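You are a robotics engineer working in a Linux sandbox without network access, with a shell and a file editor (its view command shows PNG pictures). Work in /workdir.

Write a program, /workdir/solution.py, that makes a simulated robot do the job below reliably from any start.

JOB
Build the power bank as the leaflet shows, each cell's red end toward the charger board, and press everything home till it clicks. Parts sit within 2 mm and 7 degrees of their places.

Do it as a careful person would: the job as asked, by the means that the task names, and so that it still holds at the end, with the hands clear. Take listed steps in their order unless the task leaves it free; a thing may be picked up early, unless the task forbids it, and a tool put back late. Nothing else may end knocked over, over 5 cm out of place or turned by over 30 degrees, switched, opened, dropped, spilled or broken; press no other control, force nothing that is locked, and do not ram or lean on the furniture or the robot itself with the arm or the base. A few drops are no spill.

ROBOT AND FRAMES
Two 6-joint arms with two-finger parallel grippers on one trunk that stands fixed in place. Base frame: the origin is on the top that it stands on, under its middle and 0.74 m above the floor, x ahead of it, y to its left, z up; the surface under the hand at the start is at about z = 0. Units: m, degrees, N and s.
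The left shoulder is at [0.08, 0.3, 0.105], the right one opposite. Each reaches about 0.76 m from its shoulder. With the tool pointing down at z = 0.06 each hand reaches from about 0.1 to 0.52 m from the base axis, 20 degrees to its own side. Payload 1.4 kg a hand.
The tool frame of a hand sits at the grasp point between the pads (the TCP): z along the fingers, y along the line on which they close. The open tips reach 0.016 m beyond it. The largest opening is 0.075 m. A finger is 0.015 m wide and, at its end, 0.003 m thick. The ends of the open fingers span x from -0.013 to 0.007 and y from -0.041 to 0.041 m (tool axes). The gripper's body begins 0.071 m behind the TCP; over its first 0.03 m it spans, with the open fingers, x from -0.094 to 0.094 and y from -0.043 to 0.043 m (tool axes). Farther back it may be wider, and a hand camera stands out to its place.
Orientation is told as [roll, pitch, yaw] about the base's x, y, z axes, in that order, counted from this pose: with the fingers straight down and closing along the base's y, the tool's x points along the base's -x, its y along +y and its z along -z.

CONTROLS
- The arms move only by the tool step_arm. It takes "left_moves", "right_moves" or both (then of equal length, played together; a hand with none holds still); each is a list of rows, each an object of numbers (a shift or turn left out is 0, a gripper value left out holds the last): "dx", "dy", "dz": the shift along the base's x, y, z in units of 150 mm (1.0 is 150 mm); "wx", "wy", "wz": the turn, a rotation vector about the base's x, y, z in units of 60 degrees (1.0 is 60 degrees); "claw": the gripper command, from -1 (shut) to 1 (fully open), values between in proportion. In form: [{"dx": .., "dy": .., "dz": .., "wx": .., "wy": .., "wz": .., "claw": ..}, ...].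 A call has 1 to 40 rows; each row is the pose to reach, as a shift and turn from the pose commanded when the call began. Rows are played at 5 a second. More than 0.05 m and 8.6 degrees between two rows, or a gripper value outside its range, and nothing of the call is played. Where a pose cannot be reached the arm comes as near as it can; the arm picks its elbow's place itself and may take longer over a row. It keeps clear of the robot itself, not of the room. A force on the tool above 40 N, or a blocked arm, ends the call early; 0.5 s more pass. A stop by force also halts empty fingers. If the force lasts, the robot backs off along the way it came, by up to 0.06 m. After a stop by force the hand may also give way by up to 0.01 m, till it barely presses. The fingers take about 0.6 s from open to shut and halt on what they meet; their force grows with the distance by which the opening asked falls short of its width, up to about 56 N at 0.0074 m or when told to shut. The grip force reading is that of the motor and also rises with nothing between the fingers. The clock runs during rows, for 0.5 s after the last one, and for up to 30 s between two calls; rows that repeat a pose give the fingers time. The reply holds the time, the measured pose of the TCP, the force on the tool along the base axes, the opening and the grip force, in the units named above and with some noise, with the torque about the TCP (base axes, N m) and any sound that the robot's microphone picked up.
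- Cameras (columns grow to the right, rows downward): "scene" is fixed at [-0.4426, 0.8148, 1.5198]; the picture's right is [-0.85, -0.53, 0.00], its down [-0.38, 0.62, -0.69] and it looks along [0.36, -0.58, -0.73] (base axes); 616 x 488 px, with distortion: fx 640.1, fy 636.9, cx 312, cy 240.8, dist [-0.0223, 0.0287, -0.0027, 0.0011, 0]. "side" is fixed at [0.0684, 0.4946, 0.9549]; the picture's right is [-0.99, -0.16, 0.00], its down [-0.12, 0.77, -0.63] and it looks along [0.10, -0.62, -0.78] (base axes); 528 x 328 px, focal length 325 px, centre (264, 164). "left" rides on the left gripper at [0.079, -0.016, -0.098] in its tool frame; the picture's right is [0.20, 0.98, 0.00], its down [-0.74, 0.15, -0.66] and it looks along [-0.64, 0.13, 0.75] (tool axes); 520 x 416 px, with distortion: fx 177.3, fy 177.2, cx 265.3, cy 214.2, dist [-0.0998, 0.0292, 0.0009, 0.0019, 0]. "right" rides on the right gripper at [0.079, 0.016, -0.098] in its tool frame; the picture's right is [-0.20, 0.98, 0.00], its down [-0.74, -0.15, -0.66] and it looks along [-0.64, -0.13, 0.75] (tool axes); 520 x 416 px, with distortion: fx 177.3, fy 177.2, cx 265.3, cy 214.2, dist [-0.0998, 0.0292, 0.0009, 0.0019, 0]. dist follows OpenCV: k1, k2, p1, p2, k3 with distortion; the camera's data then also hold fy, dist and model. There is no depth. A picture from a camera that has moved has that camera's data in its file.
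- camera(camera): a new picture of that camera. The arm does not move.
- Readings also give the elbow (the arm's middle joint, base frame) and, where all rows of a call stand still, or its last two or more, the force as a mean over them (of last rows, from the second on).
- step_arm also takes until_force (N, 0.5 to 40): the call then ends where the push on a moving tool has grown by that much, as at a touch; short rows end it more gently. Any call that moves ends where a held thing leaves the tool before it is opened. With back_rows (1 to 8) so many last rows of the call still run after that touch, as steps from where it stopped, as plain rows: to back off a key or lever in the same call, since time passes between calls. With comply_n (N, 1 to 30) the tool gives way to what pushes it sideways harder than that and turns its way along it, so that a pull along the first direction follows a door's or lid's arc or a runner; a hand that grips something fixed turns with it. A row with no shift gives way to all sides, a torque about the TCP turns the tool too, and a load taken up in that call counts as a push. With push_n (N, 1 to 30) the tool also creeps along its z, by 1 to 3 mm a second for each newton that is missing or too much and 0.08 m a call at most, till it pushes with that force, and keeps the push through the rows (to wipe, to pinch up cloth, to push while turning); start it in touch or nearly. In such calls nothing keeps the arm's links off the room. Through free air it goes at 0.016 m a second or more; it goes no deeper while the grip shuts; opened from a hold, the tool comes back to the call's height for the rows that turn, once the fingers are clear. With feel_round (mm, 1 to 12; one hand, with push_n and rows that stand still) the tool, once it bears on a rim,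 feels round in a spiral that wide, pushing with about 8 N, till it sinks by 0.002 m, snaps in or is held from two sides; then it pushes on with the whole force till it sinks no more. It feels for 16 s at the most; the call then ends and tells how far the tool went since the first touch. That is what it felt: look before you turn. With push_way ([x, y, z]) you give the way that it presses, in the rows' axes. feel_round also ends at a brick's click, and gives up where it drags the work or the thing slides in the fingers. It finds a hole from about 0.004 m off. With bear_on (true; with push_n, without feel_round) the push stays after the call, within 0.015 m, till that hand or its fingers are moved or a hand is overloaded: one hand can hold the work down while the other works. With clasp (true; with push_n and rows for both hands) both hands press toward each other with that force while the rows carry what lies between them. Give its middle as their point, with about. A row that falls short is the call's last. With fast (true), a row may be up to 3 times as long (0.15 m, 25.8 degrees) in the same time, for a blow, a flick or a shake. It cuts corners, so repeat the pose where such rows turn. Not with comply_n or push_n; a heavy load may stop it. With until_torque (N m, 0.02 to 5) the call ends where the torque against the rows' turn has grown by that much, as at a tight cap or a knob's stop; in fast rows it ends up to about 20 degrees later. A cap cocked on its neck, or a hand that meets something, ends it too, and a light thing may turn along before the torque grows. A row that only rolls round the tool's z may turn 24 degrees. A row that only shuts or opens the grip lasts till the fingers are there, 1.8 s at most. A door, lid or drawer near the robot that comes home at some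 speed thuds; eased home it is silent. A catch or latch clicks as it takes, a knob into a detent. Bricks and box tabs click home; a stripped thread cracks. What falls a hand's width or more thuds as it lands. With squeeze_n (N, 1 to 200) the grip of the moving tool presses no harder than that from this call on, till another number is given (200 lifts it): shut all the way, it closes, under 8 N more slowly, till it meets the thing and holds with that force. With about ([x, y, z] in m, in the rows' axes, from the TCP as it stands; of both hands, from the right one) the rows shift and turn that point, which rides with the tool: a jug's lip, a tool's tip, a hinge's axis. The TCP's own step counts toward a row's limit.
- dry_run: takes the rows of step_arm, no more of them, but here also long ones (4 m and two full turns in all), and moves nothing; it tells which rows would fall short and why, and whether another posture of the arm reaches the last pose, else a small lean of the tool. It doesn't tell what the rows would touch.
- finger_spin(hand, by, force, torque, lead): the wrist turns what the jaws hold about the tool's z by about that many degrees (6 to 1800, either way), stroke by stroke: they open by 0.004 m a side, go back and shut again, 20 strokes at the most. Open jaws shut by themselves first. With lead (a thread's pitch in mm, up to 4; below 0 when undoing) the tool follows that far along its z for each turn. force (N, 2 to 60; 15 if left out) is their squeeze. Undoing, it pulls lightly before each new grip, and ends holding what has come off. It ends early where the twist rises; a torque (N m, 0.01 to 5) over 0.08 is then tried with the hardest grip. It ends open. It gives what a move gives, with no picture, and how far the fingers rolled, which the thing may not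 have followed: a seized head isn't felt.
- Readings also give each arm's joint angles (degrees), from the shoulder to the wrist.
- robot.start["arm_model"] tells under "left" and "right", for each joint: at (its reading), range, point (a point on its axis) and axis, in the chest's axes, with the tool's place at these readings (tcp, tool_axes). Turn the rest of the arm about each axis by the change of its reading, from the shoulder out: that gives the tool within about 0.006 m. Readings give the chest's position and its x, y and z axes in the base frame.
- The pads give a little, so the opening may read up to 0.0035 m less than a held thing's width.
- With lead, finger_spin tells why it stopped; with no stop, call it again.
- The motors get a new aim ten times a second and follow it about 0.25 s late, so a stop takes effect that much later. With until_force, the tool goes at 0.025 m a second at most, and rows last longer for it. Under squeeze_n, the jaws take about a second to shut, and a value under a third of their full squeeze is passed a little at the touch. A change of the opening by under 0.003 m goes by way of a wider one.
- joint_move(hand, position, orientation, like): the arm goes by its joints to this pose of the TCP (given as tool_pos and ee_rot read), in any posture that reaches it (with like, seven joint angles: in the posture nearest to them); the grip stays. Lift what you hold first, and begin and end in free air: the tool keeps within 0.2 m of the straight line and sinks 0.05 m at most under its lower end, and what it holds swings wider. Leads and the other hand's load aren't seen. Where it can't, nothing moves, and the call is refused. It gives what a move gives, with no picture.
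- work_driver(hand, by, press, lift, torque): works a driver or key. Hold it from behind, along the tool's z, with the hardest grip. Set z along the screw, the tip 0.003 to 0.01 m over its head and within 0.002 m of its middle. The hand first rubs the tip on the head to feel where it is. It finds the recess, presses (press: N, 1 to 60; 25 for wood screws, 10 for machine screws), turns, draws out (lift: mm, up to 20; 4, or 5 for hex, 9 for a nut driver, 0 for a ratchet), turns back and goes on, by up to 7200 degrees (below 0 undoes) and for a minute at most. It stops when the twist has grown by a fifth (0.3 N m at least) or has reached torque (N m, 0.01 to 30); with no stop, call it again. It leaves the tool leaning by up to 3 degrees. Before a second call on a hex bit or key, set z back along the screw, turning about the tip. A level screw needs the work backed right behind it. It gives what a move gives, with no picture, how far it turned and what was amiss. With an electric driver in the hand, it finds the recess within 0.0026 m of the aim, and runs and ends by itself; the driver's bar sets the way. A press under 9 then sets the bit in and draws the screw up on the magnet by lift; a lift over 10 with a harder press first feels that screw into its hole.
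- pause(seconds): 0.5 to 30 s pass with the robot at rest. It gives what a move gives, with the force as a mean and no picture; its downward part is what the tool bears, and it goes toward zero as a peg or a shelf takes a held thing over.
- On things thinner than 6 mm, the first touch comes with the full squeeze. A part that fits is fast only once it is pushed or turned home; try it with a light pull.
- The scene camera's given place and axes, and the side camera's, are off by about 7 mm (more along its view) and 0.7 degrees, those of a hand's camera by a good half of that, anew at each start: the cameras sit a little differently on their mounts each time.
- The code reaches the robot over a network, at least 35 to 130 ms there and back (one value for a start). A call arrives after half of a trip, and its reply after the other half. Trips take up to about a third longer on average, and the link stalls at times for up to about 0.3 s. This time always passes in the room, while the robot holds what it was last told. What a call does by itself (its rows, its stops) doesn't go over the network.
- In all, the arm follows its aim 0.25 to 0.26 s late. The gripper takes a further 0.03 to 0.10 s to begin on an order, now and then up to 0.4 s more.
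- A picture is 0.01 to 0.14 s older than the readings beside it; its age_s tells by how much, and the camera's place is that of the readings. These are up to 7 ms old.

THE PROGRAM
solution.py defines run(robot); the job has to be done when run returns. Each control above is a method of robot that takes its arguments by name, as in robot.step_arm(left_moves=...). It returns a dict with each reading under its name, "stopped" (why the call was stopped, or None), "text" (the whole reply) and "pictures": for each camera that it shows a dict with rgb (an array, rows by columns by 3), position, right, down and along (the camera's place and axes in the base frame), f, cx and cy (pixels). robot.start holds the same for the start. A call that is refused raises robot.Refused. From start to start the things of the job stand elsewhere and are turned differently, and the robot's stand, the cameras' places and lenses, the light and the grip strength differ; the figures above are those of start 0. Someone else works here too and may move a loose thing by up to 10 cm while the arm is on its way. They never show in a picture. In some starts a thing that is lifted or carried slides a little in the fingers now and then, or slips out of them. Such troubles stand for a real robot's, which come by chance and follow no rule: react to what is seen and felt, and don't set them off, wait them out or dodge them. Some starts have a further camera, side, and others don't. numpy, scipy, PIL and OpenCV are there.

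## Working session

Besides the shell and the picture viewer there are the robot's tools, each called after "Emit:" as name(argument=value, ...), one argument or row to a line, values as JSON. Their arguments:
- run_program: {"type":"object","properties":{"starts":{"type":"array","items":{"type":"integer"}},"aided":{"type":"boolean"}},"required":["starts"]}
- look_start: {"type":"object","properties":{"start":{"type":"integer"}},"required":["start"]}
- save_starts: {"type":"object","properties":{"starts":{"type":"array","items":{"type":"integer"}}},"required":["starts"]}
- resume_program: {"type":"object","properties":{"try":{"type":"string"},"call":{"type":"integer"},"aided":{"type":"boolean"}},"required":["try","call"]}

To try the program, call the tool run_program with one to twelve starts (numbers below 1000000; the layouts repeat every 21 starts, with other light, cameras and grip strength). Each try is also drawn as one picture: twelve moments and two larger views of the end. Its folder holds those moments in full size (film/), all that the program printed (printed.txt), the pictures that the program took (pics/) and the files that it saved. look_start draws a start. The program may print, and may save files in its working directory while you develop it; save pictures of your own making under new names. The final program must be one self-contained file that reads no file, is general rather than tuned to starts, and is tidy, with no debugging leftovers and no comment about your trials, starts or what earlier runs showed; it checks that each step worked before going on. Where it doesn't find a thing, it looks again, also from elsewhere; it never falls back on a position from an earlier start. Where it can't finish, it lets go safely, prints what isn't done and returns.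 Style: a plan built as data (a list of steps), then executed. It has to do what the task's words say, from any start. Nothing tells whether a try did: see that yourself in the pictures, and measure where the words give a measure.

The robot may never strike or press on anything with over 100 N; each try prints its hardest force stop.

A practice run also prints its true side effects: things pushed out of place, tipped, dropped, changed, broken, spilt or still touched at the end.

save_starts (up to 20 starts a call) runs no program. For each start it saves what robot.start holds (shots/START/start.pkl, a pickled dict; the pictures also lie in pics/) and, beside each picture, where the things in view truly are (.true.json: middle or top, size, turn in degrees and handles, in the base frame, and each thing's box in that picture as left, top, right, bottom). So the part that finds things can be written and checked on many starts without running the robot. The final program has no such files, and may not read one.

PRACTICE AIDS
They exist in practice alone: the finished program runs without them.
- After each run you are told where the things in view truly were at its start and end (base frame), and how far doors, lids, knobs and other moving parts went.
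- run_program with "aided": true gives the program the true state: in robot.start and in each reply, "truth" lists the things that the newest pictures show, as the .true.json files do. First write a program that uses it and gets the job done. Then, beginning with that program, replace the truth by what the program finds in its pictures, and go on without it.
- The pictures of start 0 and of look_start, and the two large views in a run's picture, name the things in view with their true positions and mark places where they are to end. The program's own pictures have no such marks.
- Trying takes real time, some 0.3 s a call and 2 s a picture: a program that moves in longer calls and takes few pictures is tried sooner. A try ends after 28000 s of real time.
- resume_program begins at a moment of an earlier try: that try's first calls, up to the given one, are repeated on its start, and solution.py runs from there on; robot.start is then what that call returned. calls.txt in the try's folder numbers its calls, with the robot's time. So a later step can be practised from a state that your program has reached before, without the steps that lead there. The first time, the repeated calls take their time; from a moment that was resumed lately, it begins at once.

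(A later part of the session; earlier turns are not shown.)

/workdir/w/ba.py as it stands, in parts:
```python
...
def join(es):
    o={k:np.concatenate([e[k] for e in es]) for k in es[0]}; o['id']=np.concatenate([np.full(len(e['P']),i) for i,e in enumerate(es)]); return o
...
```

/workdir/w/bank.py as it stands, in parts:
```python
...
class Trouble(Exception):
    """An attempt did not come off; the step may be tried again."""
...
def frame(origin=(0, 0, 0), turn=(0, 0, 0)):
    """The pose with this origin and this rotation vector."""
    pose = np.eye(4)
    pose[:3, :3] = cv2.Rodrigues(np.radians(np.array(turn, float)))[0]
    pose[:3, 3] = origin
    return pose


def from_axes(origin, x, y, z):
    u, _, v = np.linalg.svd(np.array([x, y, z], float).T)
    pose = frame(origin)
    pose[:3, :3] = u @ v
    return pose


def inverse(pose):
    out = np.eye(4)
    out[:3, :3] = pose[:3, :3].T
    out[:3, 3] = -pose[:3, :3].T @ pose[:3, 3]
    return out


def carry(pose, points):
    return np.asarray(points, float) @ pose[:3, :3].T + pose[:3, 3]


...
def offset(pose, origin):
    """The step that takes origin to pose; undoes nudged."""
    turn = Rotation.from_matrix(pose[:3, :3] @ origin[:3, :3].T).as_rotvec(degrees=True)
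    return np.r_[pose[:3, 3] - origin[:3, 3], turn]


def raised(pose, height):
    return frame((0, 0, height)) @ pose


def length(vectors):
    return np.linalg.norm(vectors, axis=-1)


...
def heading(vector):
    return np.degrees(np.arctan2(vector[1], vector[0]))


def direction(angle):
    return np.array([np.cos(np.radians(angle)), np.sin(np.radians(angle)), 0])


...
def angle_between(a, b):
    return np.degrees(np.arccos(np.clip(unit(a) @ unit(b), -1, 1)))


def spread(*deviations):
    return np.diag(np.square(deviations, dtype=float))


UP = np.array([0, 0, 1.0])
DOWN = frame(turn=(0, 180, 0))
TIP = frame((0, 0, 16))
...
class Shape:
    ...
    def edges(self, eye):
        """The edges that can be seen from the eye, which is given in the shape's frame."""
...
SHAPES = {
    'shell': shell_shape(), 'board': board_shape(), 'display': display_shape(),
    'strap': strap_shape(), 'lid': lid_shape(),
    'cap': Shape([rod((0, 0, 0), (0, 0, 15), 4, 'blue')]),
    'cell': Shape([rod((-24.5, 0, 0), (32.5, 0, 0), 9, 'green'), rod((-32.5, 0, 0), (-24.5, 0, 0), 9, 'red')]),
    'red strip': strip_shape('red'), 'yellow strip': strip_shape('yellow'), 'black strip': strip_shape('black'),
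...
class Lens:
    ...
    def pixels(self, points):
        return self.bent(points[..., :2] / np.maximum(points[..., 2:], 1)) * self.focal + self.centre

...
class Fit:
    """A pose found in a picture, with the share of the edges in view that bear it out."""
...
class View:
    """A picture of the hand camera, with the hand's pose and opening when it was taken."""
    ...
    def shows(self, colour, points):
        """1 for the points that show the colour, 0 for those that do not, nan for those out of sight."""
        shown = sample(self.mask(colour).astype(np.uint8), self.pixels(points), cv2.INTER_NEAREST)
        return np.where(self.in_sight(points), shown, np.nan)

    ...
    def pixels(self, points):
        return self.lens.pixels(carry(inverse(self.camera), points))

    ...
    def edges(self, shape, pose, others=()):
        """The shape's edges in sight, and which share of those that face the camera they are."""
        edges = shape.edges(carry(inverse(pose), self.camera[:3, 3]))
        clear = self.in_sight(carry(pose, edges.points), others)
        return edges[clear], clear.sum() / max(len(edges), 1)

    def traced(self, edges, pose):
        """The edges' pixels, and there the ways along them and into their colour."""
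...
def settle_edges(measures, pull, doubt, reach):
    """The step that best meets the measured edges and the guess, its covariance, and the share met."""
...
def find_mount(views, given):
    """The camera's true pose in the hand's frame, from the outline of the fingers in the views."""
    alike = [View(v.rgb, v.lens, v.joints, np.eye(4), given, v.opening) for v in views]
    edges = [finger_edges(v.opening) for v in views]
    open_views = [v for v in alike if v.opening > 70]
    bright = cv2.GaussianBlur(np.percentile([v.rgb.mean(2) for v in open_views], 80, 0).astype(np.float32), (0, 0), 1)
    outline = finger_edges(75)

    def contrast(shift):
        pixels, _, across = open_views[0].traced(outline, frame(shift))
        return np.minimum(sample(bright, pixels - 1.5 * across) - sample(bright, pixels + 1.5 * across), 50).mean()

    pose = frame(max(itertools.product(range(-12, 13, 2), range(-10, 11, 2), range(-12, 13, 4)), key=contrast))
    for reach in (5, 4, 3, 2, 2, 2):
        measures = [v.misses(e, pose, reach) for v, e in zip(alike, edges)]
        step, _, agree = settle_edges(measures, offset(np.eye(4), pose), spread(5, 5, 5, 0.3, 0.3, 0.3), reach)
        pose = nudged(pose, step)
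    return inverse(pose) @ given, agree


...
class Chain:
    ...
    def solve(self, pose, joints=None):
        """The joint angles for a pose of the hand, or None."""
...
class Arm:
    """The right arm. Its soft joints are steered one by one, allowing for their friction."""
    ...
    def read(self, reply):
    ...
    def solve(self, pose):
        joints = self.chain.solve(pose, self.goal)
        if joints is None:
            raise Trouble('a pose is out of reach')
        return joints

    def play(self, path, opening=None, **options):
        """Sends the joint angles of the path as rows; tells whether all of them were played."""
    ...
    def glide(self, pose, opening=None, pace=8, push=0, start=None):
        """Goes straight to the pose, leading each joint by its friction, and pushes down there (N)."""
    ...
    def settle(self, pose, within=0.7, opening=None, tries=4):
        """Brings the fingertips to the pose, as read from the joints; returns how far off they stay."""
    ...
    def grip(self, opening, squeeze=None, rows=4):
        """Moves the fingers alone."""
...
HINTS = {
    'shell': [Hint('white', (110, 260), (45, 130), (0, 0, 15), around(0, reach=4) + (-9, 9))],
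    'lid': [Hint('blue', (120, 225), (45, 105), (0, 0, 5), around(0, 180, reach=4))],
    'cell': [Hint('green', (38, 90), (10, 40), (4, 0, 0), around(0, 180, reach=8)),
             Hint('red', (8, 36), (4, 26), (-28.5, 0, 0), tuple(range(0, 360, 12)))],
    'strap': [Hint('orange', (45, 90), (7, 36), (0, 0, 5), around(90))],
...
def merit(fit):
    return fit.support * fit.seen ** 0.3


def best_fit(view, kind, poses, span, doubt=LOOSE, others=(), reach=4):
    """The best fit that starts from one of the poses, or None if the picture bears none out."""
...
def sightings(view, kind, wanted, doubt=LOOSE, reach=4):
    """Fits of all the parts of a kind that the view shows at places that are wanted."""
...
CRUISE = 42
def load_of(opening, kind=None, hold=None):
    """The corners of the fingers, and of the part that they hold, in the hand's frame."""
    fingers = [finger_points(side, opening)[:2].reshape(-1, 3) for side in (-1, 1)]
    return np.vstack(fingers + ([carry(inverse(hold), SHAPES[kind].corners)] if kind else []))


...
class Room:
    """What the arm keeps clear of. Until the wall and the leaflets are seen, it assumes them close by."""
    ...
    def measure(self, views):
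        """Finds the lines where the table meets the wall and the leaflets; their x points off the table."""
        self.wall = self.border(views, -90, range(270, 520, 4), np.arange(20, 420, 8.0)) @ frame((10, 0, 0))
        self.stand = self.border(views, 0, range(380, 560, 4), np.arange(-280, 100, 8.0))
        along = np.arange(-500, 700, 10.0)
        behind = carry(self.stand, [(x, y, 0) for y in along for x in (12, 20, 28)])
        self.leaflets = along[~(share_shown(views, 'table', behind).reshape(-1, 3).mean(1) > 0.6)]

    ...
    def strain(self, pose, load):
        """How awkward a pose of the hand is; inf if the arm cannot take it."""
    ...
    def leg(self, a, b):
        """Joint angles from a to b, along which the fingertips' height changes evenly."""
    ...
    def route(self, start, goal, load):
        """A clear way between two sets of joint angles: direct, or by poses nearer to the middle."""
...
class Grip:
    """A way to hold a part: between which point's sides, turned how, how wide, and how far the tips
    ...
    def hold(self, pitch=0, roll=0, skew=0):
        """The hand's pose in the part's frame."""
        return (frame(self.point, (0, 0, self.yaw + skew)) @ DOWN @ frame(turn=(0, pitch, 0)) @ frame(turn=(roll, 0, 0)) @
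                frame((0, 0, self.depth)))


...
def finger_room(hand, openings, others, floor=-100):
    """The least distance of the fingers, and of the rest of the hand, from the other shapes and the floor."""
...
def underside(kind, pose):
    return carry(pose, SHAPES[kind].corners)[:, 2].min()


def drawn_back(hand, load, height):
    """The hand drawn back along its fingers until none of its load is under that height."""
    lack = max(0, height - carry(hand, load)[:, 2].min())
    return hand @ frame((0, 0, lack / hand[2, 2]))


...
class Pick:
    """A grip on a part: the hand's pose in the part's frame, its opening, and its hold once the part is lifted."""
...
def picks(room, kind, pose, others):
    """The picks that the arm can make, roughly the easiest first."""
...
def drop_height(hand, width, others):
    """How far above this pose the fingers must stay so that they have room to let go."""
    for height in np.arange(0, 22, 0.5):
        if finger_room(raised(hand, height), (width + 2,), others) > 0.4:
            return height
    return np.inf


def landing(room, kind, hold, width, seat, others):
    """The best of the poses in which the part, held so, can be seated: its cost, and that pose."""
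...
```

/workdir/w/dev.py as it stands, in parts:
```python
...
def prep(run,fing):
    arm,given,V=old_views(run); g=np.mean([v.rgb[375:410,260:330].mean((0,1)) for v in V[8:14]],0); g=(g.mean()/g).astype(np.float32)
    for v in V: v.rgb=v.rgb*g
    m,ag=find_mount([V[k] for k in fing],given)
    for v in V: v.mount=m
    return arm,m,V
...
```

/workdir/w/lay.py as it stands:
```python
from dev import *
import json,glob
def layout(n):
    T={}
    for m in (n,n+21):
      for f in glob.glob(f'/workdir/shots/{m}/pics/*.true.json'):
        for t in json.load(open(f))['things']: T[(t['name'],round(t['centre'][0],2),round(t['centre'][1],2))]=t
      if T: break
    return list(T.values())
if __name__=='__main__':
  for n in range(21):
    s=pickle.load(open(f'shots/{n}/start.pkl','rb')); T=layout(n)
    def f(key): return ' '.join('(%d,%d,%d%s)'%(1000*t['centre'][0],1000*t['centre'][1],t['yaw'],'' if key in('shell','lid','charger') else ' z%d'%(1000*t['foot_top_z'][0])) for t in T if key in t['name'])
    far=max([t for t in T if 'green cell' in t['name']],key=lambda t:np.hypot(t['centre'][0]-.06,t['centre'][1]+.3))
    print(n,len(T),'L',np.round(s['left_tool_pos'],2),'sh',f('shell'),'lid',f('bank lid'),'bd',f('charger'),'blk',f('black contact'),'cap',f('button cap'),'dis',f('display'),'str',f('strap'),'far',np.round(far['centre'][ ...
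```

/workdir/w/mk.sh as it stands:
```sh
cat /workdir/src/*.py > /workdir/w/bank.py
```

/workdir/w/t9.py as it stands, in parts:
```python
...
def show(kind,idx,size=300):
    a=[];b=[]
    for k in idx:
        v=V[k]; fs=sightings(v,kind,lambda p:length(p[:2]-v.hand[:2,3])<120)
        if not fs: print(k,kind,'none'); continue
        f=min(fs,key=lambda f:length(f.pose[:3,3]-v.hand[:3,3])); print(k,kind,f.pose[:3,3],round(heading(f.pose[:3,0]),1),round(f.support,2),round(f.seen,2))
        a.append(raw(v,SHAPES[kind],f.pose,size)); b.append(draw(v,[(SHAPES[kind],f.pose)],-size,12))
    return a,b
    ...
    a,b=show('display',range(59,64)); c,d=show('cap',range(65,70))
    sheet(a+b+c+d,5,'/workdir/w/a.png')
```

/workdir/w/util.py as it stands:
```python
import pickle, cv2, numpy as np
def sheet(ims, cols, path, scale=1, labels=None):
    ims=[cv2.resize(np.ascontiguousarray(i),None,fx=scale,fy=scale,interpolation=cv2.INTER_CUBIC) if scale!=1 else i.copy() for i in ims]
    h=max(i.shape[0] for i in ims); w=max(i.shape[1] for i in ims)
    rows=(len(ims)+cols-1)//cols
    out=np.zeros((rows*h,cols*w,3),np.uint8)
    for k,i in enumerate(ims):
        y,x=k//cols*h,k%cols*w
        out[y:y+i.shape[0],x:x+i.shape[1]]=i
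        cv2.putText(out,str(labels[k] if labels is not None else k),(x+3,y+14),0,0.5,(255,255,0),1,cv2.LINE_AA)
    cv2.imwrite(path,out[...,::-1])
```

```bash
cd /workdir && cat > src/h_bench.py <<'EOF'
# ---------------------------------------------------------------- the bench

# Places to look from: bearing and distance from the arm's foot, the hand's yaw and its pitch.
FIRST_LOOKS = [(45, 200, 0, 0), (20, 200, 0, 0), (-5, 200, 0, 0), (-30, 200, 0, 0)]
FURTHER_LOOKS = [(-55, 200, 0, 0), (-80, 190, 20, 0), (-55, 350, 0, -12), (-35, 400, 0, -15), (-5, 370, 0, -12),
                 (25, 390, 0, -15), (50, 330, 0, -10), (65, 200, 0, 0), (30, 170, 0, 22), (-35, 170, 0, 22)]

# The hand's yaw, pitch and roll, and its distance, for the looks at the shell that calibrate the arm.
TOUR = [(0, 0, 0, 60), (45, -20, 0, 70), (95, 0, 0, 60), (55, 15, 0, 80), (10, 0, 20, 70), (0, 22, 0, 70),
        (-10, 0, -20, 70), (-55, 15, 0, 80), (-95, 0, 0, 60), (-45, -20, 0, 70), (0, -25, 0, 80)]

ROUGH = spread(20, 20, 10, 4, 4, 8)
RESTING = spread(4, 4, 1, 0.6, 0.6, 4)
TABLE = np.stack(np.meshgrid(np.arange(-60, 540, 5.0), np.arange(-740, 100, 5.0), [0], indexing='ij'), -1)[:, :, 0]


def camera_pose(picture):
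    return from_axes(1000 * np.array(picture['position']), picture['right'], picture['down'], picture['along'])


def levelled(pose, height=0):
    return frame((*pose[:2, 3], height), (0, 0, heading(pose[:3, 0])))


@dataclass(eq=False)
class Part:
    kind: str
    pose: np.ndarray
    worth: float = 0.0

    @property
    def body(self):
        return SHAPES[self.kind], self.pose

    @property
    def middle(self):
        return carry(self.pose, SHAPES[self.kind].middle)


class Bench:
    """Moves the hand about, and keeps what its camera has shown of the things on the table."""

    def __init__(self, robot):
        self.robot, self.arm = robot, Arm(robot)
        self.room = Room(self.arm.chain)
        picture = robot.start['pictures']['right']
        self.lens, self.gains = Lens(picture), np.ones(3, np.float32)
        self.mount = self.given = inverse(self.arm.reading @ TIP) @ camera_pose(picture)
        self.shell = None
        self.loose = []
        self.seated = []
        self.held = None
        self.bare = np.zeros(TABLE.shape[:2], bool)

    def assembly(self):
        """The shell and what is seated in it; the seated parts' poses are kept in the shell's frame."""
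        return [(SHAPES['shell'], self.shell)] + [(SHAPES[p.kind], self.shell @ p.pose) for p in self.seated]

    def others(self, but=None):
        return self.assembly() + [part.body for part in self.loose if part is not but]

    def load(self, opening=None):
        """The corners of the fingers and of the held part, whose pose is kept in the hand's frame."""
        opening = max(self.arm.opening, opening or 0)
        return load_of(opening, self.held.kind, inverse(self.held.pose)) if self.held else load_of(opening)

    def in_hand(self, view):
        return [(SHAPES[self.held.kind], view.hand @ self.held.pose)] if self.held else []

    def way(self, pose, opening=None, start=None):
        """Joint angles that lead to the pose over the top of everything on the table."""
        chain, load = self.arm.chain, self.load(opening)
        start = self.arm.goal if start is None else start
        up = chain.solve(drawn_back(chain.pose(start), load, CRUISE), start)
        over, goal = chain.solve(drawn_back(pose, load, CRUISE)), chain.solve(pose)
        if over is None or goal is None:
            raise Trouble('a pose is out of reach')
        up = start if up is None else up
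        rise, sink = (self.room.leg(a, b) if np.abs(a - b).max() > 0.3 else [] for a, b in ((start, up), (over, goal)))
        return rise + self.room.route(up, over, load) + sink

    def travel(self, pose, opening=None):
        if not self.arm.play(self.way(pose, opening), opening):
            raise Trouble('the arm was stopped on its way')

    def look(self):
        picture = self.robot.camera(camera='right')['pictures']['right']
        joints = self.arm.told.solve(camera_pose(picture) @ inverse(self.given), self.arm.joints)
        view = View(picture['rgb'] * self.gains, self.lens, joints, self.arm.chain.pose(joints), self.mount, self.arm.opening)
        return view

    def looks_from(self, poses, openings=(None,)):
        """The views from those of the poses that the arm can take."""
        for pose, opening in zip(poses, itertools.cycle(openings)):
            if self.room.strain(pose, self.load(opening)) < np.inf:
                self.travel(pose, opening)
                yield self.look()

    def outlooks(self, places):
        return [frame(self.arm.chain.foot + distance * direction(bearing) + (0, 0, 110), (0, 0, bearing + yaw)) @
                frame(turn=(0, pitch, 0)) @ DOWN for bearing, distance, yaw, pitch in places]

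    def tour(self):
        bearing = heading(self.shell[:3, 3] - self.arm.chain.foot)
        poses = [frame(self.shell[:3, 3] + (0, 0, 24), (0, 0, bearing + yaw)) @ frame(turn=(roll, pitch, 0)) @ DOWN @
                 frame((-30, 0, -distance)) for yaw, pitch, roll, distance in TOUR]
        return [drawn_back(pose, load_of(75), CRUISE + 25) for pose in poses]

    def get_bearings(self):
        """Finds the camera's true place on the hand, the arm's errors, the room and the parts."""
        views = list(self.looks_from(self.outlooks(FIRST_LOOKS), (75, 15)))
        grey = np.mean([view.rgb[375:410, 260:330].mean((0, 1)) for view in views], 0)
        self.gains = self.gains * (grey.mean() / grey)
        for view in views:
            view.rgb *= grey.mean() / grey
        self.fit_mount(views)
        further = self.looks_from(self.outlooks(FURTHER_LOOKS))
        while not self.calibrate(views):
            views.append(next(further, None))
            if views[-1] is None:
                raise Trouble('the shell is nowhere to be seen')
        for _ in range(4):
            tour = list(self.looks_from(self.tour(), (75, 15)))
            self.fit_mount(views + tour)
            agreeing = self.calibrate(tour + views)
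            views = tour + views[:12]
            self.room.measure(views)
            if agreeing >= 10:
                break
            views = list(self.looks_from(self.outlooks(FIRST_LOOKS), (75, 15)))
            self.calibrate(views)
        else:
            raise Trouble('the views of the shell do not agree')
        further = list(self.looks_from(self.outlooks(FURTHER_LOOKS), (15,)))
        self.room.measure(views + further)
        for view in views[-4:] + further:
            self.notice(view)

    def fit_mount(self, views):
        self.mount = find_mount(views, self.given)
        for view in views:
            view.mount = self.mount

    def calibrate(self, views):
        """Fits the arm's errors and the shell's pose to the views; tells how many of them agree."""
        sights = [(view, fit) for view in views
                  for fit in sightings(view, 'shell', lambda spot: spot[0] < 450 and spot[1] < 0, ROUGH, 6)
                  if fit.support > 0.75 and fit.seen > 0.5]
        if not sights:
            return 0
        self.shell, misfits = self.arm.chain.calibrate(sights)
        for view in views:
            view.hand = self.arm.chain.pose(view.joints)
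        return (misfits < 4).sum() if np.mean(misfits < 4) > 0.7 else 1

    def on_table(self, spot):
        """Whether a loose part of the kit can lie at this spot."""
        ahead, aside = carry(inverse(self.room.stand), spot)[:2]
        free = np.abs(self.room.leaflets - aside).min(initial=99) > 10
        inside = (np.abs(carry(inverse(self.shell), spot)[:2]) < (89, 34)).all()
        return -750 < carry(inverse(self.room.wall), spot)[0] < 0 and ahead < 35 * free and spot[0] > 0 and not inside

    def notice(self, view, within=600):
        """Takes note of the bare table and of the loose parts that the view shows near the hand."""
        self.bare |= view.shows('table', TABLE.reshape(-1, 3)).reshape(self.bare.shape) == 1
        for kind in HINTS:
            if kind != 'shell':
                for fit in sightings(view, kind, lambda spot: self.on_table(spot) and length((spot - view.hand[:3, 3])[:2]) < within):
                    self.note(view, Part(kind, fit.pose), fit)

    def note(self, view, part, fit):
        part.worth = merit(fit) ** 4 * 200 / length(part.middle - view.camera[:3, 3])
        same = [old for old in self.loose if old.kind == part.kind and length((old.middle - part.middle)[:2]) < 16]
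        if not same:
            self.loose.append(part)
        elif part.worth > 0.7 * same[0].worth:
            same[0].pose, same[0].worth = part.pose, part.worth

    def find(self, kind):
        """A loose part of that kind, the likeliest first; looks round if none is known."""
        views = self.looks_from(self.outlooks(FIRST_LOOKS + FURTHER_LOOKS), (15,))
        while not (known := [part for part in self.loose if part.kind == kind]):
            view = next(views, None)
            if view is None:
                raise Trouble(f'no {kind} is to be seen')
            self.notice(view)
        return max(known, key=lambda part: part.worth)

    def confirm(self, part):
        """Looks closely at a loose part and what lies round it; forgets it if it is not there."""
        view = self.look()
        poses = [part.pose @ frame(turn=(0, 0, turn)) for turn in (-6, 0, 6)]
        fit = best_fit(view, part.kind, poses, 12)
        if fit:
            part.pose, part.worth = fit.pose, 9
        else:
            self.loose.remove(part)
        self.notice(view, 110 if fit else 600)
        return fit is not None

    def sight_shell(self, view):
        """Updates the shell's pose from the view; tells whether it shows the shell."""
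        others = self.assembly()[1:] + self.in_hand(view)
        fit = view.fit(SHAPES['shell'], levelled(self.shell), RESTING, others, self.shell)
        if fit.support < 0.7:
            poses = [levelled(self.shell) @ frame(turn=(0, 0, turn)) for turn in range(-9, 10, 3)]
            fit = best_fit(view, 'shell', poses, 15, RESTING, self.in_hand(view))
        if fit:
            self.shell = fit.pose
        return fit is not None

    def sight_held(self, view, doubt):
        """Updates the held part's pose in the hand from the view; tells whether it shows the part."""
        pose = view.hand @ self.held.pose
        axes = np.kron(np.eye(2), view.hand[:3, :3])
        axes[:3, 3:] = np.radians(np.cross(axes[3:, 3:].T, pose[:3, 3] - view.hand[:3, 3])).T
        fit = view.fit(SHAPES[self.held.kind], pose, axes @ doubt @ axes.T)
        if fit.support > 0.6:
            self.held.pose = inverse(view.hand) @ fit.pose
        return fit.support > 0.6


EOF
python - <<'EOF'
p='/workdir/src/c_vision.py'; s=open(p).read()
s=s.replace("step, _, agree = settle_edges(measures, offset(np.eye(4), pose)","step, _, _ = settle_edges(measures, offset(np.eye(4), pose)").replace("return inverse(pose) @ given, agree","return inverse(pose) @ given")
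open(p,'w').write(s)
p='/workdir/w/dev.py'; s=open(p).read()
s=s.replace("m,ag=find_mount","m=find_mount"); open(p,'w').write(s)
EOF
cat > src/i_work.py <<'EOF'
# ---------------------------------------------------------------- the work

GRIPPED = spread(1.5, 0.3, 1.2, 1, 4, 1)
STEADY = spread(0.7, 0.3, 0.7, 0.7, 2, 0.7)
SETTLED = spread(1.5, 1.5, 2, 4, 4, 4)
SQUEEZE = 15


@dataclass
class Step:
    """A part to put in: its place in the shell's frame, the height over that place at which it is
    still clear of everything, and the points of it to press on."""
    name: str
    kind: str
    place: tuple
    clear: float
    presses: list


class Builder(Bench):
    def seat(self, step):
        return self.shell @ frame(step.place)

    def choose(self, part, step):
        """The easiest pick of the part, and its turn on the seat; no turn if it cannot go there directly."""
        best, fallback, landings = None, None, {}
        for count, pick in enumerate(picks(self.room, part.kind, part.pose, self.others(part))):
            if fallback is None or pick.cost < fallback.cost:
                fallback = pick
            if pick.grip.fits:
                key = pick.hold.tobytes()
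                if key not in landings:
                    landings[key] = landing(self.room, part.kind, pick.hold, pick.grip.width, self.seat(step), self.assembly())
                cost, pose = landings[key]
                if cost + pick.cost < (best[0] if best else np.inf):
                    best = cost + pick.cost, pick, inverse(self.seat(step)) @ pose
            if count > 30:
                break
        if fallback is None:
            raise Trouble(f'the {part.kind} cannot be reached')
        return best[1:] if best else (fallback, None)

    def approach(self, step):
        """Brings the open hand over a part for the step; returns that part, the pick and its turn."""
        for _ in range(8):
            part = self.find(step.kind)
            pick, turn = self.choose(part, step)
            load, before = load_of(pick.opening), part.pose
            over = drawn_back(part.pose @ pick.reach, load, CRUISE + 8)
            aside = over @ frame((0, 22 * ('strip' in part.kind), 0))
            self.travel(aside if self.room.strain(aside, load) < np.inf else over, pick.opening)
            if self.confirm(part):
                hand = part.pose @ pick.reach
                free = finger_room(hand, (pick.opening, pick.grip.width), self.others(part)) > 0.3
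                if free and self.room.strain(hand, load) < np.inf:
                    return part, pick, turn
        raise Trouble(f'no {step.kind} was found to pick up')

    def pick_up(self, part, pick):
        arm, hand = self.arm, part.pose @ pick.reach
        top = carry(part.pose, SHAPES[part.kind].corners)[:, 2].max()
        near = drawn_back(hand, load_of(pick.opening), top + 6)
        arm.glide(near)
        arm.settle(near, 1.2)
        arm.glide(hand, pace=6)
        arm.grip(0, SQUEEZE)
        if not -4.5 < arm.opening - pick.grip.width < 2:
            arm.grip(pick.opening)
            arm.glide(near)
            raise Trouble(f'the grip on the {part.kind} failed')
        slip = (inverse(hand) @ arm.pose)[:3, 3] * (1, 0, 1)
        self.loose.remove(part)
        self.held = Part(part.kind, inverse(pick.hold @ frame(slip)))
        arm.glide(raised(hand, 10))

    def align(self, step, turn):
        """Brings the held part to just over its seat; returns the hand's pose at the seat."""
        def target():
            return self.seat(step) @ turn @ inverse(self.held.pose)

        self.travel(raised(target(), 40 - underside(step.kind, self.seat(step))))
        view = self.look()
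        if not self.sight_held(view, GRIPPED):
            raise Trouble(f'the {step.kind} is not where it was gripped')
        if not self.sight_shell(view):
            raise Trouble('the shell has moved')
        self.arm.glide(raised(target(), step.clear))
        for _ in range(4):
            self.arm.settle(raised(target(), step.clear), 0.5)
            view = self.look()
            if not (self.sight_held(view, STEADY) and self.sight_shell(view)):
                raise Trouble('the part or the shell has moved')
            if length(offset(view.hand, target())[:2]) < 0.7:
                break
        return target()

    def let_go(self, hand, width, spare):
        self.arm.grip(width + 2 * spare)
        self.held = None
        self.arm.glide(drawn_back(hand, self.load(), 36))

    def insert(self, step, pick, turn):
        hand = self.align(step, turn)
        hand = raised(hand, drop_height(hand, pick.grip.width, self.assembly()))
        self.arm.glide(hand, pace=4)
        self.let_go(hand, pick.grip.width, 1.2)

    def inspect(self, step):
        """How the step's part lies, as a step from its seat in the shell's axes; None if it is not there."""
        view = self.look()
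        self.sight_shell(view)
        fit = view.fit(SHAPES[step.kind], self.seat(step), SETTLED, self.assembly())
        return offset(inverse(self.shell) @ fit.pose, frame(step.place)) if fit.support > 0.6 else None

    def press(self, step, point, forces):
        """Presses on a point of the part with the shut fingertips until it clicks."""
        now, load = self.arm.pose, load_of(0)
        hands = [self.seat(step) @ Grip(point, yaw, 0, 0).hold(pitch) for yaw in range(0, 360, 90) for pitch in (0, -12, 12, -24, 24)]
        costs = [self.room.strain(hand, load) + length(offset(hand, now)[3:]) / 60 + angle_between(hand[:3, 2], -UP) / 6 +
                 9 * (finger_room(hand, (0,), self.assembly()) < 0.3) for hand in hands]
        hand = hands[np.argmin(costs)]
        near = drawn_back(hand, load, hand[2, 3] + 8)
        self.travel(near, 0) if length(offset(near, now)[3:]) > 30 else self.arm.glide(near, 0)
        self.arm.settle(near, 1)
        clicks = self.arm.clicks
        for force in forces:
            self.arm.glide(hand, pace=4, push=force)
            if self.arm.clicks > clicks:
                break
        self.arm.glide(drawn_back(hand, load, 36))
        return self.arm.clicks > clicks

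    def do(self, step):
        part, pick, turn = self.approach(step)
        self.pick_up(part, pick)
        self.insert(step, pick, turn)
        self.inspect(step)
        for point in step.presses:
            if self.press(step, point, (4, 8, 13, 19, 26)):
                break
        self.inspect(step)
        self.seated.append(Part(step.kind, frame(step.place)))


EOF
cat > src/j_plan.py <<'EOF'
# ---------------------------------------------------------------- the plan

def make_plan():
    plan = [Step('charger board', 'board', (-73.6, 0, 8.4), 20, [(0, 3, 1.6)]),
            Step('button cap', 'cap', (-68.4, -11.2, 10), 12, [(0, 0, 15)]),
            Step('display', 'display', (-73.6, 3, 10), 19, [(0, 0, 15.2)])]
    plan += [Step(kind, kind, (x, 0, 3.9), 24, [(0, 0, 16.5)])
             for kind, x in (('red strip', -56), ('yellow strip', 14), ('black strip', 84))]
    plan += [Step(f'{lane} cell of the {row} row', 'cell', (x, y, 12.9), 24, [(0, 0, 9)])
             for row, x in (('first', -21), ('second', 49)) for lane, y in (('middle', 0), ('right', -22.05), ('left', 22.05))]
    plan += [Step(f'{row} strap', 'strap', (x, 0, 17.7), 10, [(0, 0, 6)]) for row, x in (('first', -21), ('second', 49))]
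    return plan + [Step('lid', 'lid', (0, 0, 21), 8, [(0, 0, 5.4)])]


def run(robot):
    builder = Builder(robot)
    builder.get_bearings()
    for step in make_plan():
        builder.do(step)
EOF
cat > w/hook.py <<'EOF'
"""Development harness: logging, checkpoints, overlays."""
import sys; sys.path.insert(0,'/workdir/w')
import pickle, time, os, traceback
import bank
from bank import *
np.set_printoptions(precision=2,suppress=True,linewidth=200)
class Proxy:
    def __init__(s,robot,n=0): s.r=robot; s.n=n; s.start=robot.start; s.Refused=robot.Refused; s.t=0; s.truth=None
    def step_arm(s,**k):
        s.n+=1; r=s.r.step_arm(**k); s.t=r['t']; s.last=r
        if r['stopped'] or any(w in r['text'] for w in ('click','thud','crack','sound','out of reach','would meet')):
            log('   !!',r['stopped'],[l for l in r['text'].split('\n') if not l.startswith(('left_','right_','chest','t:','truth'))][:4])
        return r
    def camera(s,**k):
        s.n+=1; r=s.r.camera(**k); s.truth=r.get('truth'); return r
    def dry_run(s,**k): s.n+=1; return s.r.dry_run(**k)
    def pause(s,**k): s.n+=1; return s.r.pause(**k)
P=[None]; DEPTH=[0]; F=[None]; VIEWS=[]
def log(*a):
    if F[0] is None: F[0]=open('log.txt','w')
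    print('[%d %.0fs]'%(P[0].n,P[0].t),*a,file=F[0],flush=True)
def short(x):
    if isinstance(x,np.ndarray) and x.shape==(4,4): return 'P(%.1f,%.1f,%.1f h%.1f t%.1f)'%(*x[:3,3],heading(x[:3,0]),min(angle_between(x[:3,2],UP),angle_between(x[:3,2],-UP)))
    if isinstance(x,Part): return '%s@%s'%(x.kind,short(x.pose))
    if isinstance(x,Step): return x.name
    if isinstance(x,View): return 'v%d'%getattr(x,'n',-1)
    if isinstance(x,Pick): return 'Pick(%s y%d w%.0f o%.0f c%.1f)'%(short(x.reach),x.grip.yaw,x.grip.width,x.opening,x.cost)
    if isinstance(x,Fit): return 'Fit(%s s%.2f v%.2f)'%(short(x.pose),x.support,x.seen)
    if isinstance(x,(list,tuple)): return '('+' '.join(short(i) for i in x[:6])+')' if len(x)<=6 else '[%d]'%len(x)
    if isinstance(x,np.ndarray): return str(x.round(2)) if x.size<=24 else 'arr'
    if isinstance(x,(float,np.floating)): return '%.2f'%x
    return str(x)[:40]
def trace(cls,name,after=None):
    if not hasattr(cls,name): return
    f=getattr(cls,name)
    def g(self,*a,**k):
        before=' '.join(short(x) for x in a)+' '+' '.join('%s=%s'%(n,short(x)) for n,x in k.items()); DEPTH[0]+=1
        try: r=f(self,*a,**k)
        except Trouble as e:
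            DEPTH[0]-=1; log(' '*DEPTH[0]+name,before,'TROUBLE',e); raise
        DEPTH[0]-=1; log(' '*DEPTH[0]+name,before,'->',short(r),after(self,a,k,r) if after else ''); return r
    setattr(cls,name,g)
_look=Bench.look
def look(self):
    v=_look(self); v.n=P[0].n; v.fits=[]; v.truth=P[0].truth; VIEWS.append(v); return v
Bench.look=look
_fit=View.fit
def fit(self,shape,*a,**k):
    f=_fit(self,shape,*a,**k)
    if hasattr(self,'fits'): self.fits.append(([n for n,s in SHAPES.items() if s is shape][0],f))
    return f
View.fit=fit
def flush():
    for v in VIEWS:
        w=View(np.clip(v.rgb,0,255).round().astype(np.uint8),v.lens,v.joints,v.hand,v.mount,v.opening); w.n,w.fits,w.truth=v.n,v.fits,v.truth
        pickle.dump(w,open('v%d.pkl'%v.n,'wb'))
    VIEWS.clear()
def save(b,tag):
    r=b.robot; b.robot=b.arm.robot=None; pickle.dump((b,r.n),open('state_%s.pkl'%tag,'wb')); b.robot=b.arm.robot=r; flush(); log('=== SAVED',tag,'call',r.n)
def start(robot,state=None):
    if state:
        b,n=pickle.load(open('/workdir/runs/'+state,'rb')); P[0]=b.robot=b.arm.robot=Proxy(robot,n); return b
    P[0]=Proxy(robot); return Builder(P[0])
lastfit=lambda s,a,k,r: short(a[0].fits[-1][1]) if a[0].fits else ''
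err=lambda s,a,k,r: 'err %s F %s'%(short(offset(s.pose,a[0])),short(s.force))
for n in ('approach','choose','pick_up','align','insert','press','confirm','find','stage','put_down','let_go','spot_for','recover','fetch'): trace(Builder,n)
trace(Builder,'inspect',lambda s,a,k,r:short(VIEWS[-1].fits[-1][1])+short(VIEWS[-1]))
trace(Bench,'calibrate',lambda s,a,k,r:short(s.shell)+short(s.arm.chain.errors))
trace(Chain,'calibrate'); trace(Room,'measure',lambda s,a,k,r:short(s.wall)+short(s.stand)+str([(int(a),int(b)) for a,b in zip(s.leaflets,s.leaflets[1:]) if b-a>11]))
trace(Bench,'fit_mount',lambda s,a,k,r:short(offset(s.mount,s.given)))
trace(Bench,'get_bearings',lambda s,a,k,r:'\n'+'\n'.join('     %s %.2f'%(short(p),p.worth) for p in s.loose))
trace(Bench,'sight_shell',lastfit); trace(Bench,'sight_held',lambda s,a,k,r:lastfit(s,a,k,r)+' held '+short(s.held.pose))
trace(Arm,'settle',lambda s,a,k,r:err(s,a,k,r)+' trim '+short(s.trim)); trace(Arm,'glide',err); trace(Arm,'grip',lambda s,a,k,r:'%.1f'%s.opening)
def guarded(f):
    def run(robot):
        t=time.time()
        try: f(robot)
        except Exception: log(traceback.format_exc()); print(traceback.format_exc()[-600:])
        flush(); print('calls',P[0].n,'sim %.0f real %.0f cpu %.0f'%(P[0].t,time.time()-t,time.process_time()))
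    return run
EOF
cat > solution.py <<'EOF'
import sys; sys.path.insert(0,'/workdir/w')
from hook import *
@guarded
def run(robot):
    b=start(robot); b.get_bearings(); save(b,'0')
    for k,step in enumerate(make_plan()[:1]):
        b.do(step); save(b,str(k+1))
EOF
sh w/mk.sh; python -c "
import sys; sys.path.insert(0,'w'); import hook"
```

```text
(no output)
```

Emit:
run_program(
  starts=[14],
  aided=true,
)

```text
start 14: the program ran to its end; ended at 84 s after 54 calls; force stops 0; side effects: pb board is still touched; picture: runs/013_start14/film.png
truly, at the start (base frame, m): white bank shell middle [0.282, -0.311, 0.012], turned -86.0 degrees; red contact strip middle [0.368, -0.119, 0.014], turned 4.0 degrees; yellow contact strip middle [0.414, -0.115, 0.014], turned 4.0 degrees; black contact strip middle [0.46, -0.112, 0.014], turned 4.0 degrees; charger board middle [0.281, -0.1, 0.018], turned -86.0 degrees; level display middle [0.15, -0.347, 0.008], turned 166.0 degrees; blue button cap middle [0.276, -0.464, 0.013], turned -12.0 degrees; round green cell middle [0.491, -0.592, 0.009], turned -89.0 degrees; round green cell middle [0.117, -0.528, 0.009], turned 92.0 degrees; round green cell middle [0.297, -0.603, 0.009], turned -175.0 degrees; round green cell middle [0.189, -0.42, 0.009], turned 39.0 degrees; round green cell middle [0.149, -0.431, 0.009], turned -118.0 degrees; round green cell middle [0.457, -0.471, 0.014], turned 103.0 degrees; orange cell strap middle [0.199, -0.667, 0.013], turned -76.0 degrees; orange cell strap middle [0.296, -0.642, 0.013], turned -76.0 degrees; blue bank lid middle [0.388, -0.321, 0.019], turned -97.0 degrees
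truly, at the end (base frame, m): white bank shell middle [0.282, -0.311, 0.012], turned -86.0 degrees; red contact strip middle [0.368, -0.119, 0.014], turned 4.0 degrees; yellow contact strip middle [0.414, -0.115, 0.014], turned 4.0 degrees; black contact strip middle [0.46, -0.112, 0.014], turned 4.0 degrees; charger board middle [0.276, -0.236, 0.043], turned -86.0 degrees; level display middle [0.15, -0.347, 0.008], turned 166.0 degrees; blue button cap middle [0.276, -0.464, 0.013], turned -12.0 degrees; round green cell middle [0.491, -0.592, 0.009], turned -89.0 degrees; round green cell middle [0.117, -0.528, 0.009], turned 92.0 degrees; round green cell middle [0.297, -0.603, 0.009], turned -175.0 degrees; round green cell middle [0.189, -0.42, 0.009], turned 39.0 degrees; round green cell middle [0.149, -0.431, 0.009], turned -118.0 degrees; round green cell middle [0.457, -0.471, 0.014], turned 103.0 degrees; orange cell strap middle [0.199, -0.667, 0.013], turned -76.0 degrees; orange cell strap middle [0.296, -0.642, 0.013], turned -76.0 degrees; blue bank lid middle [0.388, -0.321, 0.019], turned -97.0 degrees
 b.do(step); save(b,str(k+1))
    ~~~~^^^^^^
  File "/workdir/w/bank.py", line 1448, in do
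    self.insert(step, pick, turn)
    ~~~~~~~~~~~^^^^^^^^^^^^^^^^^^
  File "/workdir/w/hook.py", line 38, in g
    try: r=f(self,*a,**k)
           ~^^^^^^^^^^^^^
  File "/workdir/w/bank.py", line 1415, in insert
    hand = self.align(step, turn)
  File "/workdir/w/hook.py", line 38, in g
    try: r=f(self,*a,**k)
           ~^^^^^^^^^^^^^
  File "/workdir/w/bank.py", line 1396, in align
    raise Trouble(f'the {step.kind} is not where it was gripped')
bank.Trouble: the board is not where it was gripped

calls 54 sim 84 real 65 cpu 19
```

```bash
cd /workdir && cut -c1-330 runs/013_start14/log.txt | grep -v '^  File\|^    \S\|^\s*~' | head -70; cat > w/show.py <<'EOF'
from dev import *
import glob
def load(run,n):
    d=glob.glob('/workdir/runs/%03d_*'%int(run))[0]; v=pickle.load(open(f'{d}/v{n}.pkl','rb')); v.rgb=v.rgb.astype(np.float32); return v
def crop(v,box,size,items=(),gam=.7):
    im=(255*(np.clip(v.rgb,0,255)/255)**gam).astype(np.uint8); x0,y0,x1,y1=box; sc=size/(x1-x0)
    o=cv2.resize(im[y0:y1,x0:x1],None,fx=sc,fy=sc,interpolation=cv2.INTER_CUBIC)
    for shape,pose in items:
        e=v.edges(shape,pose)[0]
        if len(e):
            for p in v.traced(e,pose)[0]: cv2.circle(o,(int(((p[0]-x0+.5)*sc-.5)*16),int(((p[1]-y0+.5)*sc-.5)*16)),12,(255,0,255),-1,cv2.LINE_AA,4)
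    return o
if __name__=='__main__':
    # show.py run n1,n2 [x0,y0,x1,y1] [raw]
    run=sys.argv[1]; ns=sys.argv[2].split(','); box=tuple(map(int,sys.argv[3].split(','))) if len(sys.argv)>3 else (110,40,410,260); ims=[];lab=[]
    both=len(sys.argv)>4 and sys.argv[4]=='both'; raw=len(sys.argv)>4 and sys.argv[4]=='raw'
    for n in ns:
        v=load(run,n); last={}
        for k,f in v.fits:
            if k not in last or f.support>=last[k].support-.1: last[k]=f
        size=750 if len(ns)*(1+both)<=4 else 500
        if both or raw: ims.append(crop(v,box,size)); lab.append(n)
        if not raw: ims.append(crop(v,box,size,[(SHAPES[k],f.pose) for k,f in last.items() if f.support>.3])); lab.append(n)
    sheet(ims,min(len(ims),2 if size==750 else 3),'/workdir/w/a.png',labels=lab)
EOF
ls runs/013_start14/ | tr '\n' ' '
```

```text
[8 10s]  fit_mount (v2 v4 v6 v8)  -> None [ 2.16  4.93  2.25  0.05 -0.32 -0.07]
[8 10s]   calibrate ((v2 Fit(P(286.8,-311.7,-1.0 h-83.8 t1.0) s0.96 v0.92)) (v4 Fit(P(282.6,-314.3,-2.6 h-84.4 t1.4) s1.00 v0.98)) (v6 Fit(P(279.2,-311.9,-2.8 h-84.2 t1.3) s1.00 v1.00)) (v8 Fit(P(275.7,-308.3,-2.3 h-84.3 t1.6) s0.95 v1.00)))  -> (P(283.8,-310.6,0.0 h-86.0 t0.0) [2.34 2.86 0.71 1.96]) 
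[8 10s]  calibrate (v2 v4 v6 v8)  -> 4 P(283.8,-310.6,0.0 h-86.0 t0.0)[-0.44 -0.19 -0.38 -0.13  1.84 -0.   -0.    0.12  0.03 -0.07  0.09 -0.26  0.03  0.06 -0.01  0.01 -0.01]
[28 35s]  fit_mount [14]  -> None [ 2.1   4.78  1.94  0.03 -0.23 -0.15]
[28 35s]   calibrate [14]  -> (P(283.8,-310.1,0.0 h-85.7 t0.0) [1.75 1.24 3.5  1.81 2.08 0.71 2.12 1.86 1.01 2.12 1.68 3.94 2.17 1.62]) 
[28 35s]  calibrate [14]  -> 14 P(283.8,-310.1,0.0 h-85.7 t0.0)[-0.65  0.61 -0.79 -0.18  1.83  0.11 -0.1   0.95  1.04  0.2   0.05 -0.46 -1.39 -0.3  -0.4   0.02 -0.02]
[28 35s]  measure [14]  -> None P(52.3,-747.9,0.0 h-91.0 t0.0)P(528.0,-291.8,0.0 h1.0 t0.0)[(-480, -250), (190, 340)]
[44 55s]  measure [22]  -> None P(60.1,-752.0,0.0 h-90.0 t0.0)P(528.0,-291.8,0.0 h1.0 t0.0)[(-480, -250), (190, 340)]
[44 55s] get_bearings   -> None 
     lid@P(389.2,-318.6,18.3 h-96.1 t0.3) 1.06
     board@P(280.1,-99.0,16.8 h-85.2 t2.5) 0.73
     red strip@P(373.2,-115.1,4.1 h-176.0 t0.4) 0.49
     cell@P(195.7,-418.0,1.0 h38.9 t2.1) 0.53
     cell@P(149.6,-432.1,6.3 h-117.7 t5.4) 0.73
     display@P(151.4,-346.3,3.5 h165.6 t1.1) 0.88
     cap@P(283.9,-464.6,-0.6 h164.8 t0.7) 0.65
     black strip@P(283.2,-112.7,3.8 h94.3 t6.6) 0.10
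     cell@P(298.2,-604.4,8.0 h-170.1 t6.1) 0.75
     cell@P(118.5,-527.7,7.6 h92.0 t0.2) 0.49
     strap@P(298.8,-641.1,12.4 h104.3 t0.3) 0.63
     strap@P(200.1,-669.0,10.6 h103.6 t1.6) 0.40
     yellow strip@P(418.6,-112.9,5.4 h-176.4 t0.7) 0.54
     black strip@P(463.0,-108.3,5.8 h-176.1 t2.5) 0.57
     black strip@P(188.8,-401.2,4.6 h128.3 t5.4) 0.14
     black strip@P(288.6,-625.6,7.5 h93.5 t1.6) 0.04
     black strip@P(197.9,-642.5,8.0 h104.7 t2.2) 0.08
     cell@P(465.6,-468.4,6.9 h102.5 t1.8) 0.54
     cell@P(491.9,-585.9,14.5 h-87.3 t1.7) 0.33
     black strip@P(376.6,-411.2,9.2 h-96.3 t8.5) 0.13
     black strip@P(321.5,-360.9,5.4 h-175.7 t4.0) 0.14
     black strip@P(413.0,-110.3,4.8 h-176.2 t2.2) 0.13
[44 55s] === SAVED 0 call 44
[44 55s]  find board  -> board@P(280.1,-99.0,16.8 h-85.2 t2.5) 
[44 55s]  choose board@P(280.1,-99.0,16.8 h-85.2 t2.5) charger board  -> (Pick(P(-3.0,0.0,4.5 h-0.0 t0.0) y180 w55 o67 c0.9) P(0.0,0.0,0.0 h0.0 t0.0)) 
[46 69s]  confirm board@P(280.1,-99.0,16.8 h-85.2 t2.5)  -> True 
[46 69s] approach charger board  -> (board@P(282.0,-100.5,16.3 h-85.5 t0.6) Pick(P(-3.0,0.0,4.5 h-0.0 t0.0) y180 w55 o67 c0.9) P(0.0,0.0,0.0 h0.0 t0.0)) 
[47 71s]  glide P(281.7,-97.4,31.0 h-85.5 t0.6)  -> True err [-0.82  0.52 -1.81  0.    0.14  0.09] F [0.3 0.7 0. ]
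[49 77s]  settle P(281.7,-97.4,31.0 h-85.5 t0.6) 1.20  -> 0.42 err [-0.42  0.02 -0.6   0.01  0.14 -0.11] F [-1.   0.1 -1.9] trim [-0.02 -0.04 -0.1  -0.01  0.05  0.05]
[50 78s]  glide P(281.7,-97.5,20.8 h-85.5 t0.6) pace=6 -> True err [-0.2   0.54  0.92  0.14 -0.24  0.1 ] F [-0.7  1.1  0.6]
[51 80s]  grip 0 15  -> None 54.5
[52 82s]  glide P(281.7,-97.5,30.8 h-85.5 t0.6)  -> True err [ 0.38  0.17 -0.42 -0.29  0.1  -0.02] F [-0.5 -0.2 -1.5]
[52 82s] pick_up board@P(282.0,-100.5,16.3 h-85.5 t0.6) Pick(P(-3.0,0.0,4.5 h-0.0 t0.0) y180 w55 o67 c0.9)  -> None 
[54 84s]   sight_held v54 arr  -> False Fit(P(277.3,-236.4,40.2 h-85.6 t1.7) s0.57 v0.78) held P(3.0,-0.0,5.4 h-0.0 t0.0)
[54 84s]  align charger board P(0.0,0.0,0.0 h0.0 t0.0)  TROUBLE the board is not where it was gripped
[54 84s] insert charger board Pick(P(-3.0,0.0,4.5 h-0.0 t0.0) y180 w55 o67 c0.9) P(0.0,0.0,0.0 h0.0 t0.0)  TROUBLE the board is not where it was gripped
[54 84s] Traceback (most recent call last):
bank.Trouble: the board is not where it was gripped

calls.txt film film.png log.txt pics printed.txt solution.py state_0.pkl v10.pkl v12.pkl v14.pkl v16.pkl v18.pkl v2.pkl v20.pkl v22.pkl v24.pkl v26.pkl v28.pkl v30.pkl v32.pkl v34.pkl v36.pkl v38.pkl v4.pkl v40.pkl v42.pkl v44.pkl v46.pkl v54.pkl v6.pkl v8.pkl 
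```

```bash
cd /workdir && python - <<'EOF'
import sys; sys.path.insert(0,'w')
from show import *
ims=[]
for n in (46,54):
    v=load(13,n); f=[f for k,f in v.fits if k=='board']; f=max(f,key=lambda f:f.support); c=v.pixels(f.pose[:3,3]).astype(int); box=(c[0]-60,c[1]-35,c[0]+60,c[1]+35)
    ims+=[crop(v,box,780),crop(v,box,780,[(SHAPES['board'],f.pose)])]
sheet(ims,2,'w/a.png')
EOF
```

```text
(no output)
```

View /workdir/w/a.png

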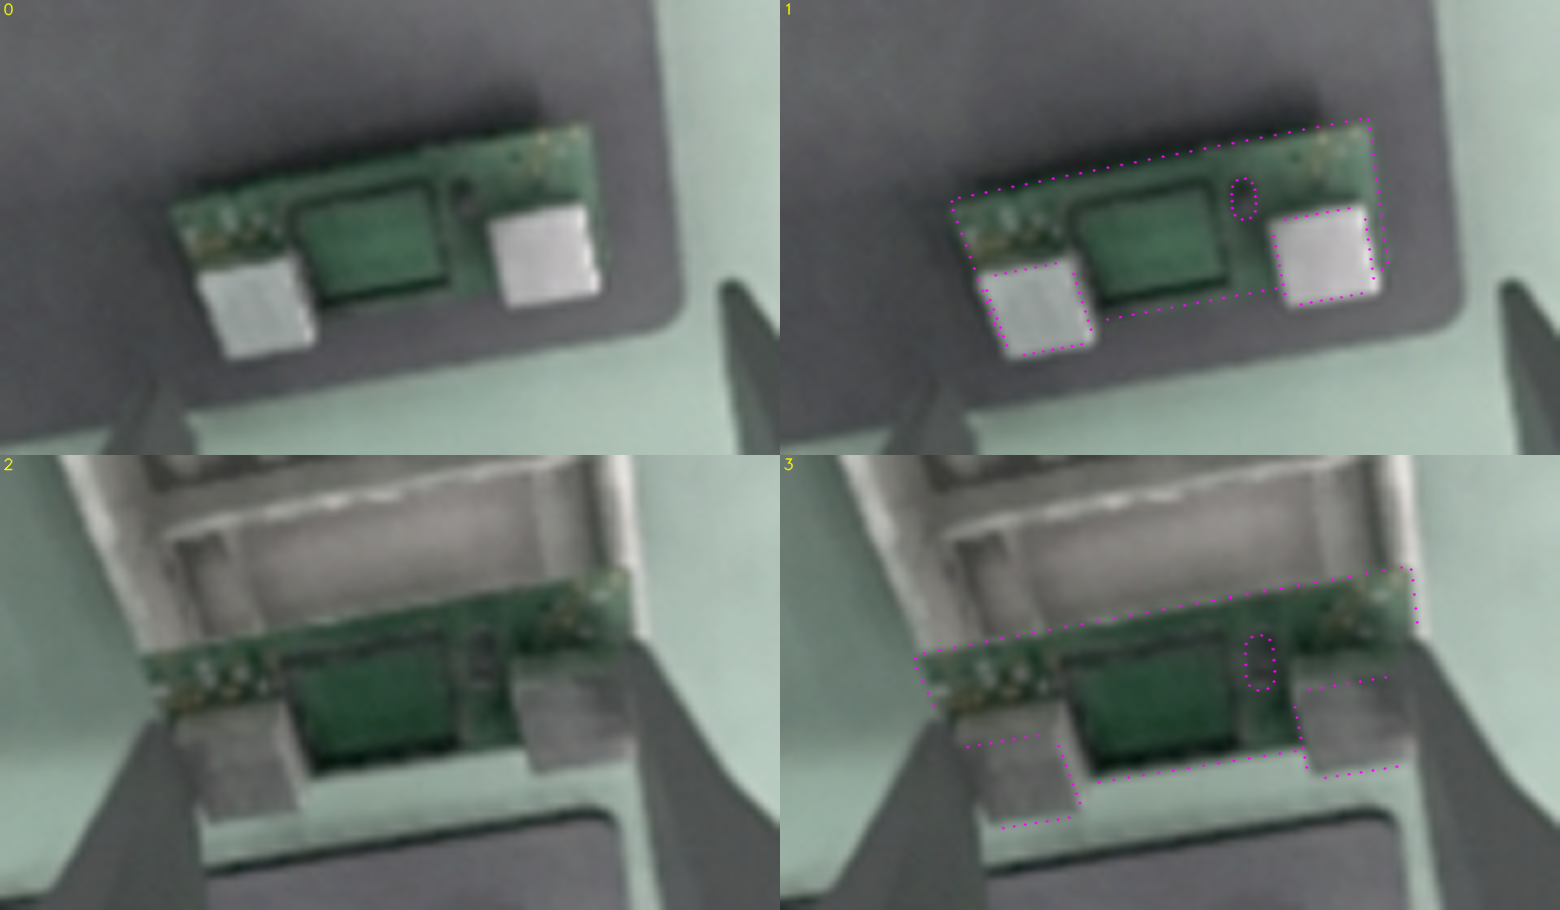

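```bash
cd /workdir && cat > solution.py <<'EOF'
import sys; sys.path.insert(0,'/workdir/w')
from hook import *
@guarded
def run(robot):
    b=start(robot,'013_start14/state_0.pkl')
    for c in ((282,-100,18),(300,-604,9)):
        az=heading(np.array(c)-b.arm.chain.foot)
        poses=[frame(c,(0,0,az+y))@frame(turn=(0,p,0))@DOWN@frame((-x,0,-d)) for y,p,x,d in ((0,0,30,30),(50,0,0,30),(100,0,20,30),(100,0,70,30),(0,25,0,30),(0,-20,10,40),(-50,0,0,30),(-100,0,10,30),(-100,0,60,30))]
        for v in b.looks_from([drawn_back(p,load_of(75),42) for p in poses],(75,)): log(v.n)
EOF
```

```text
(no output)
```

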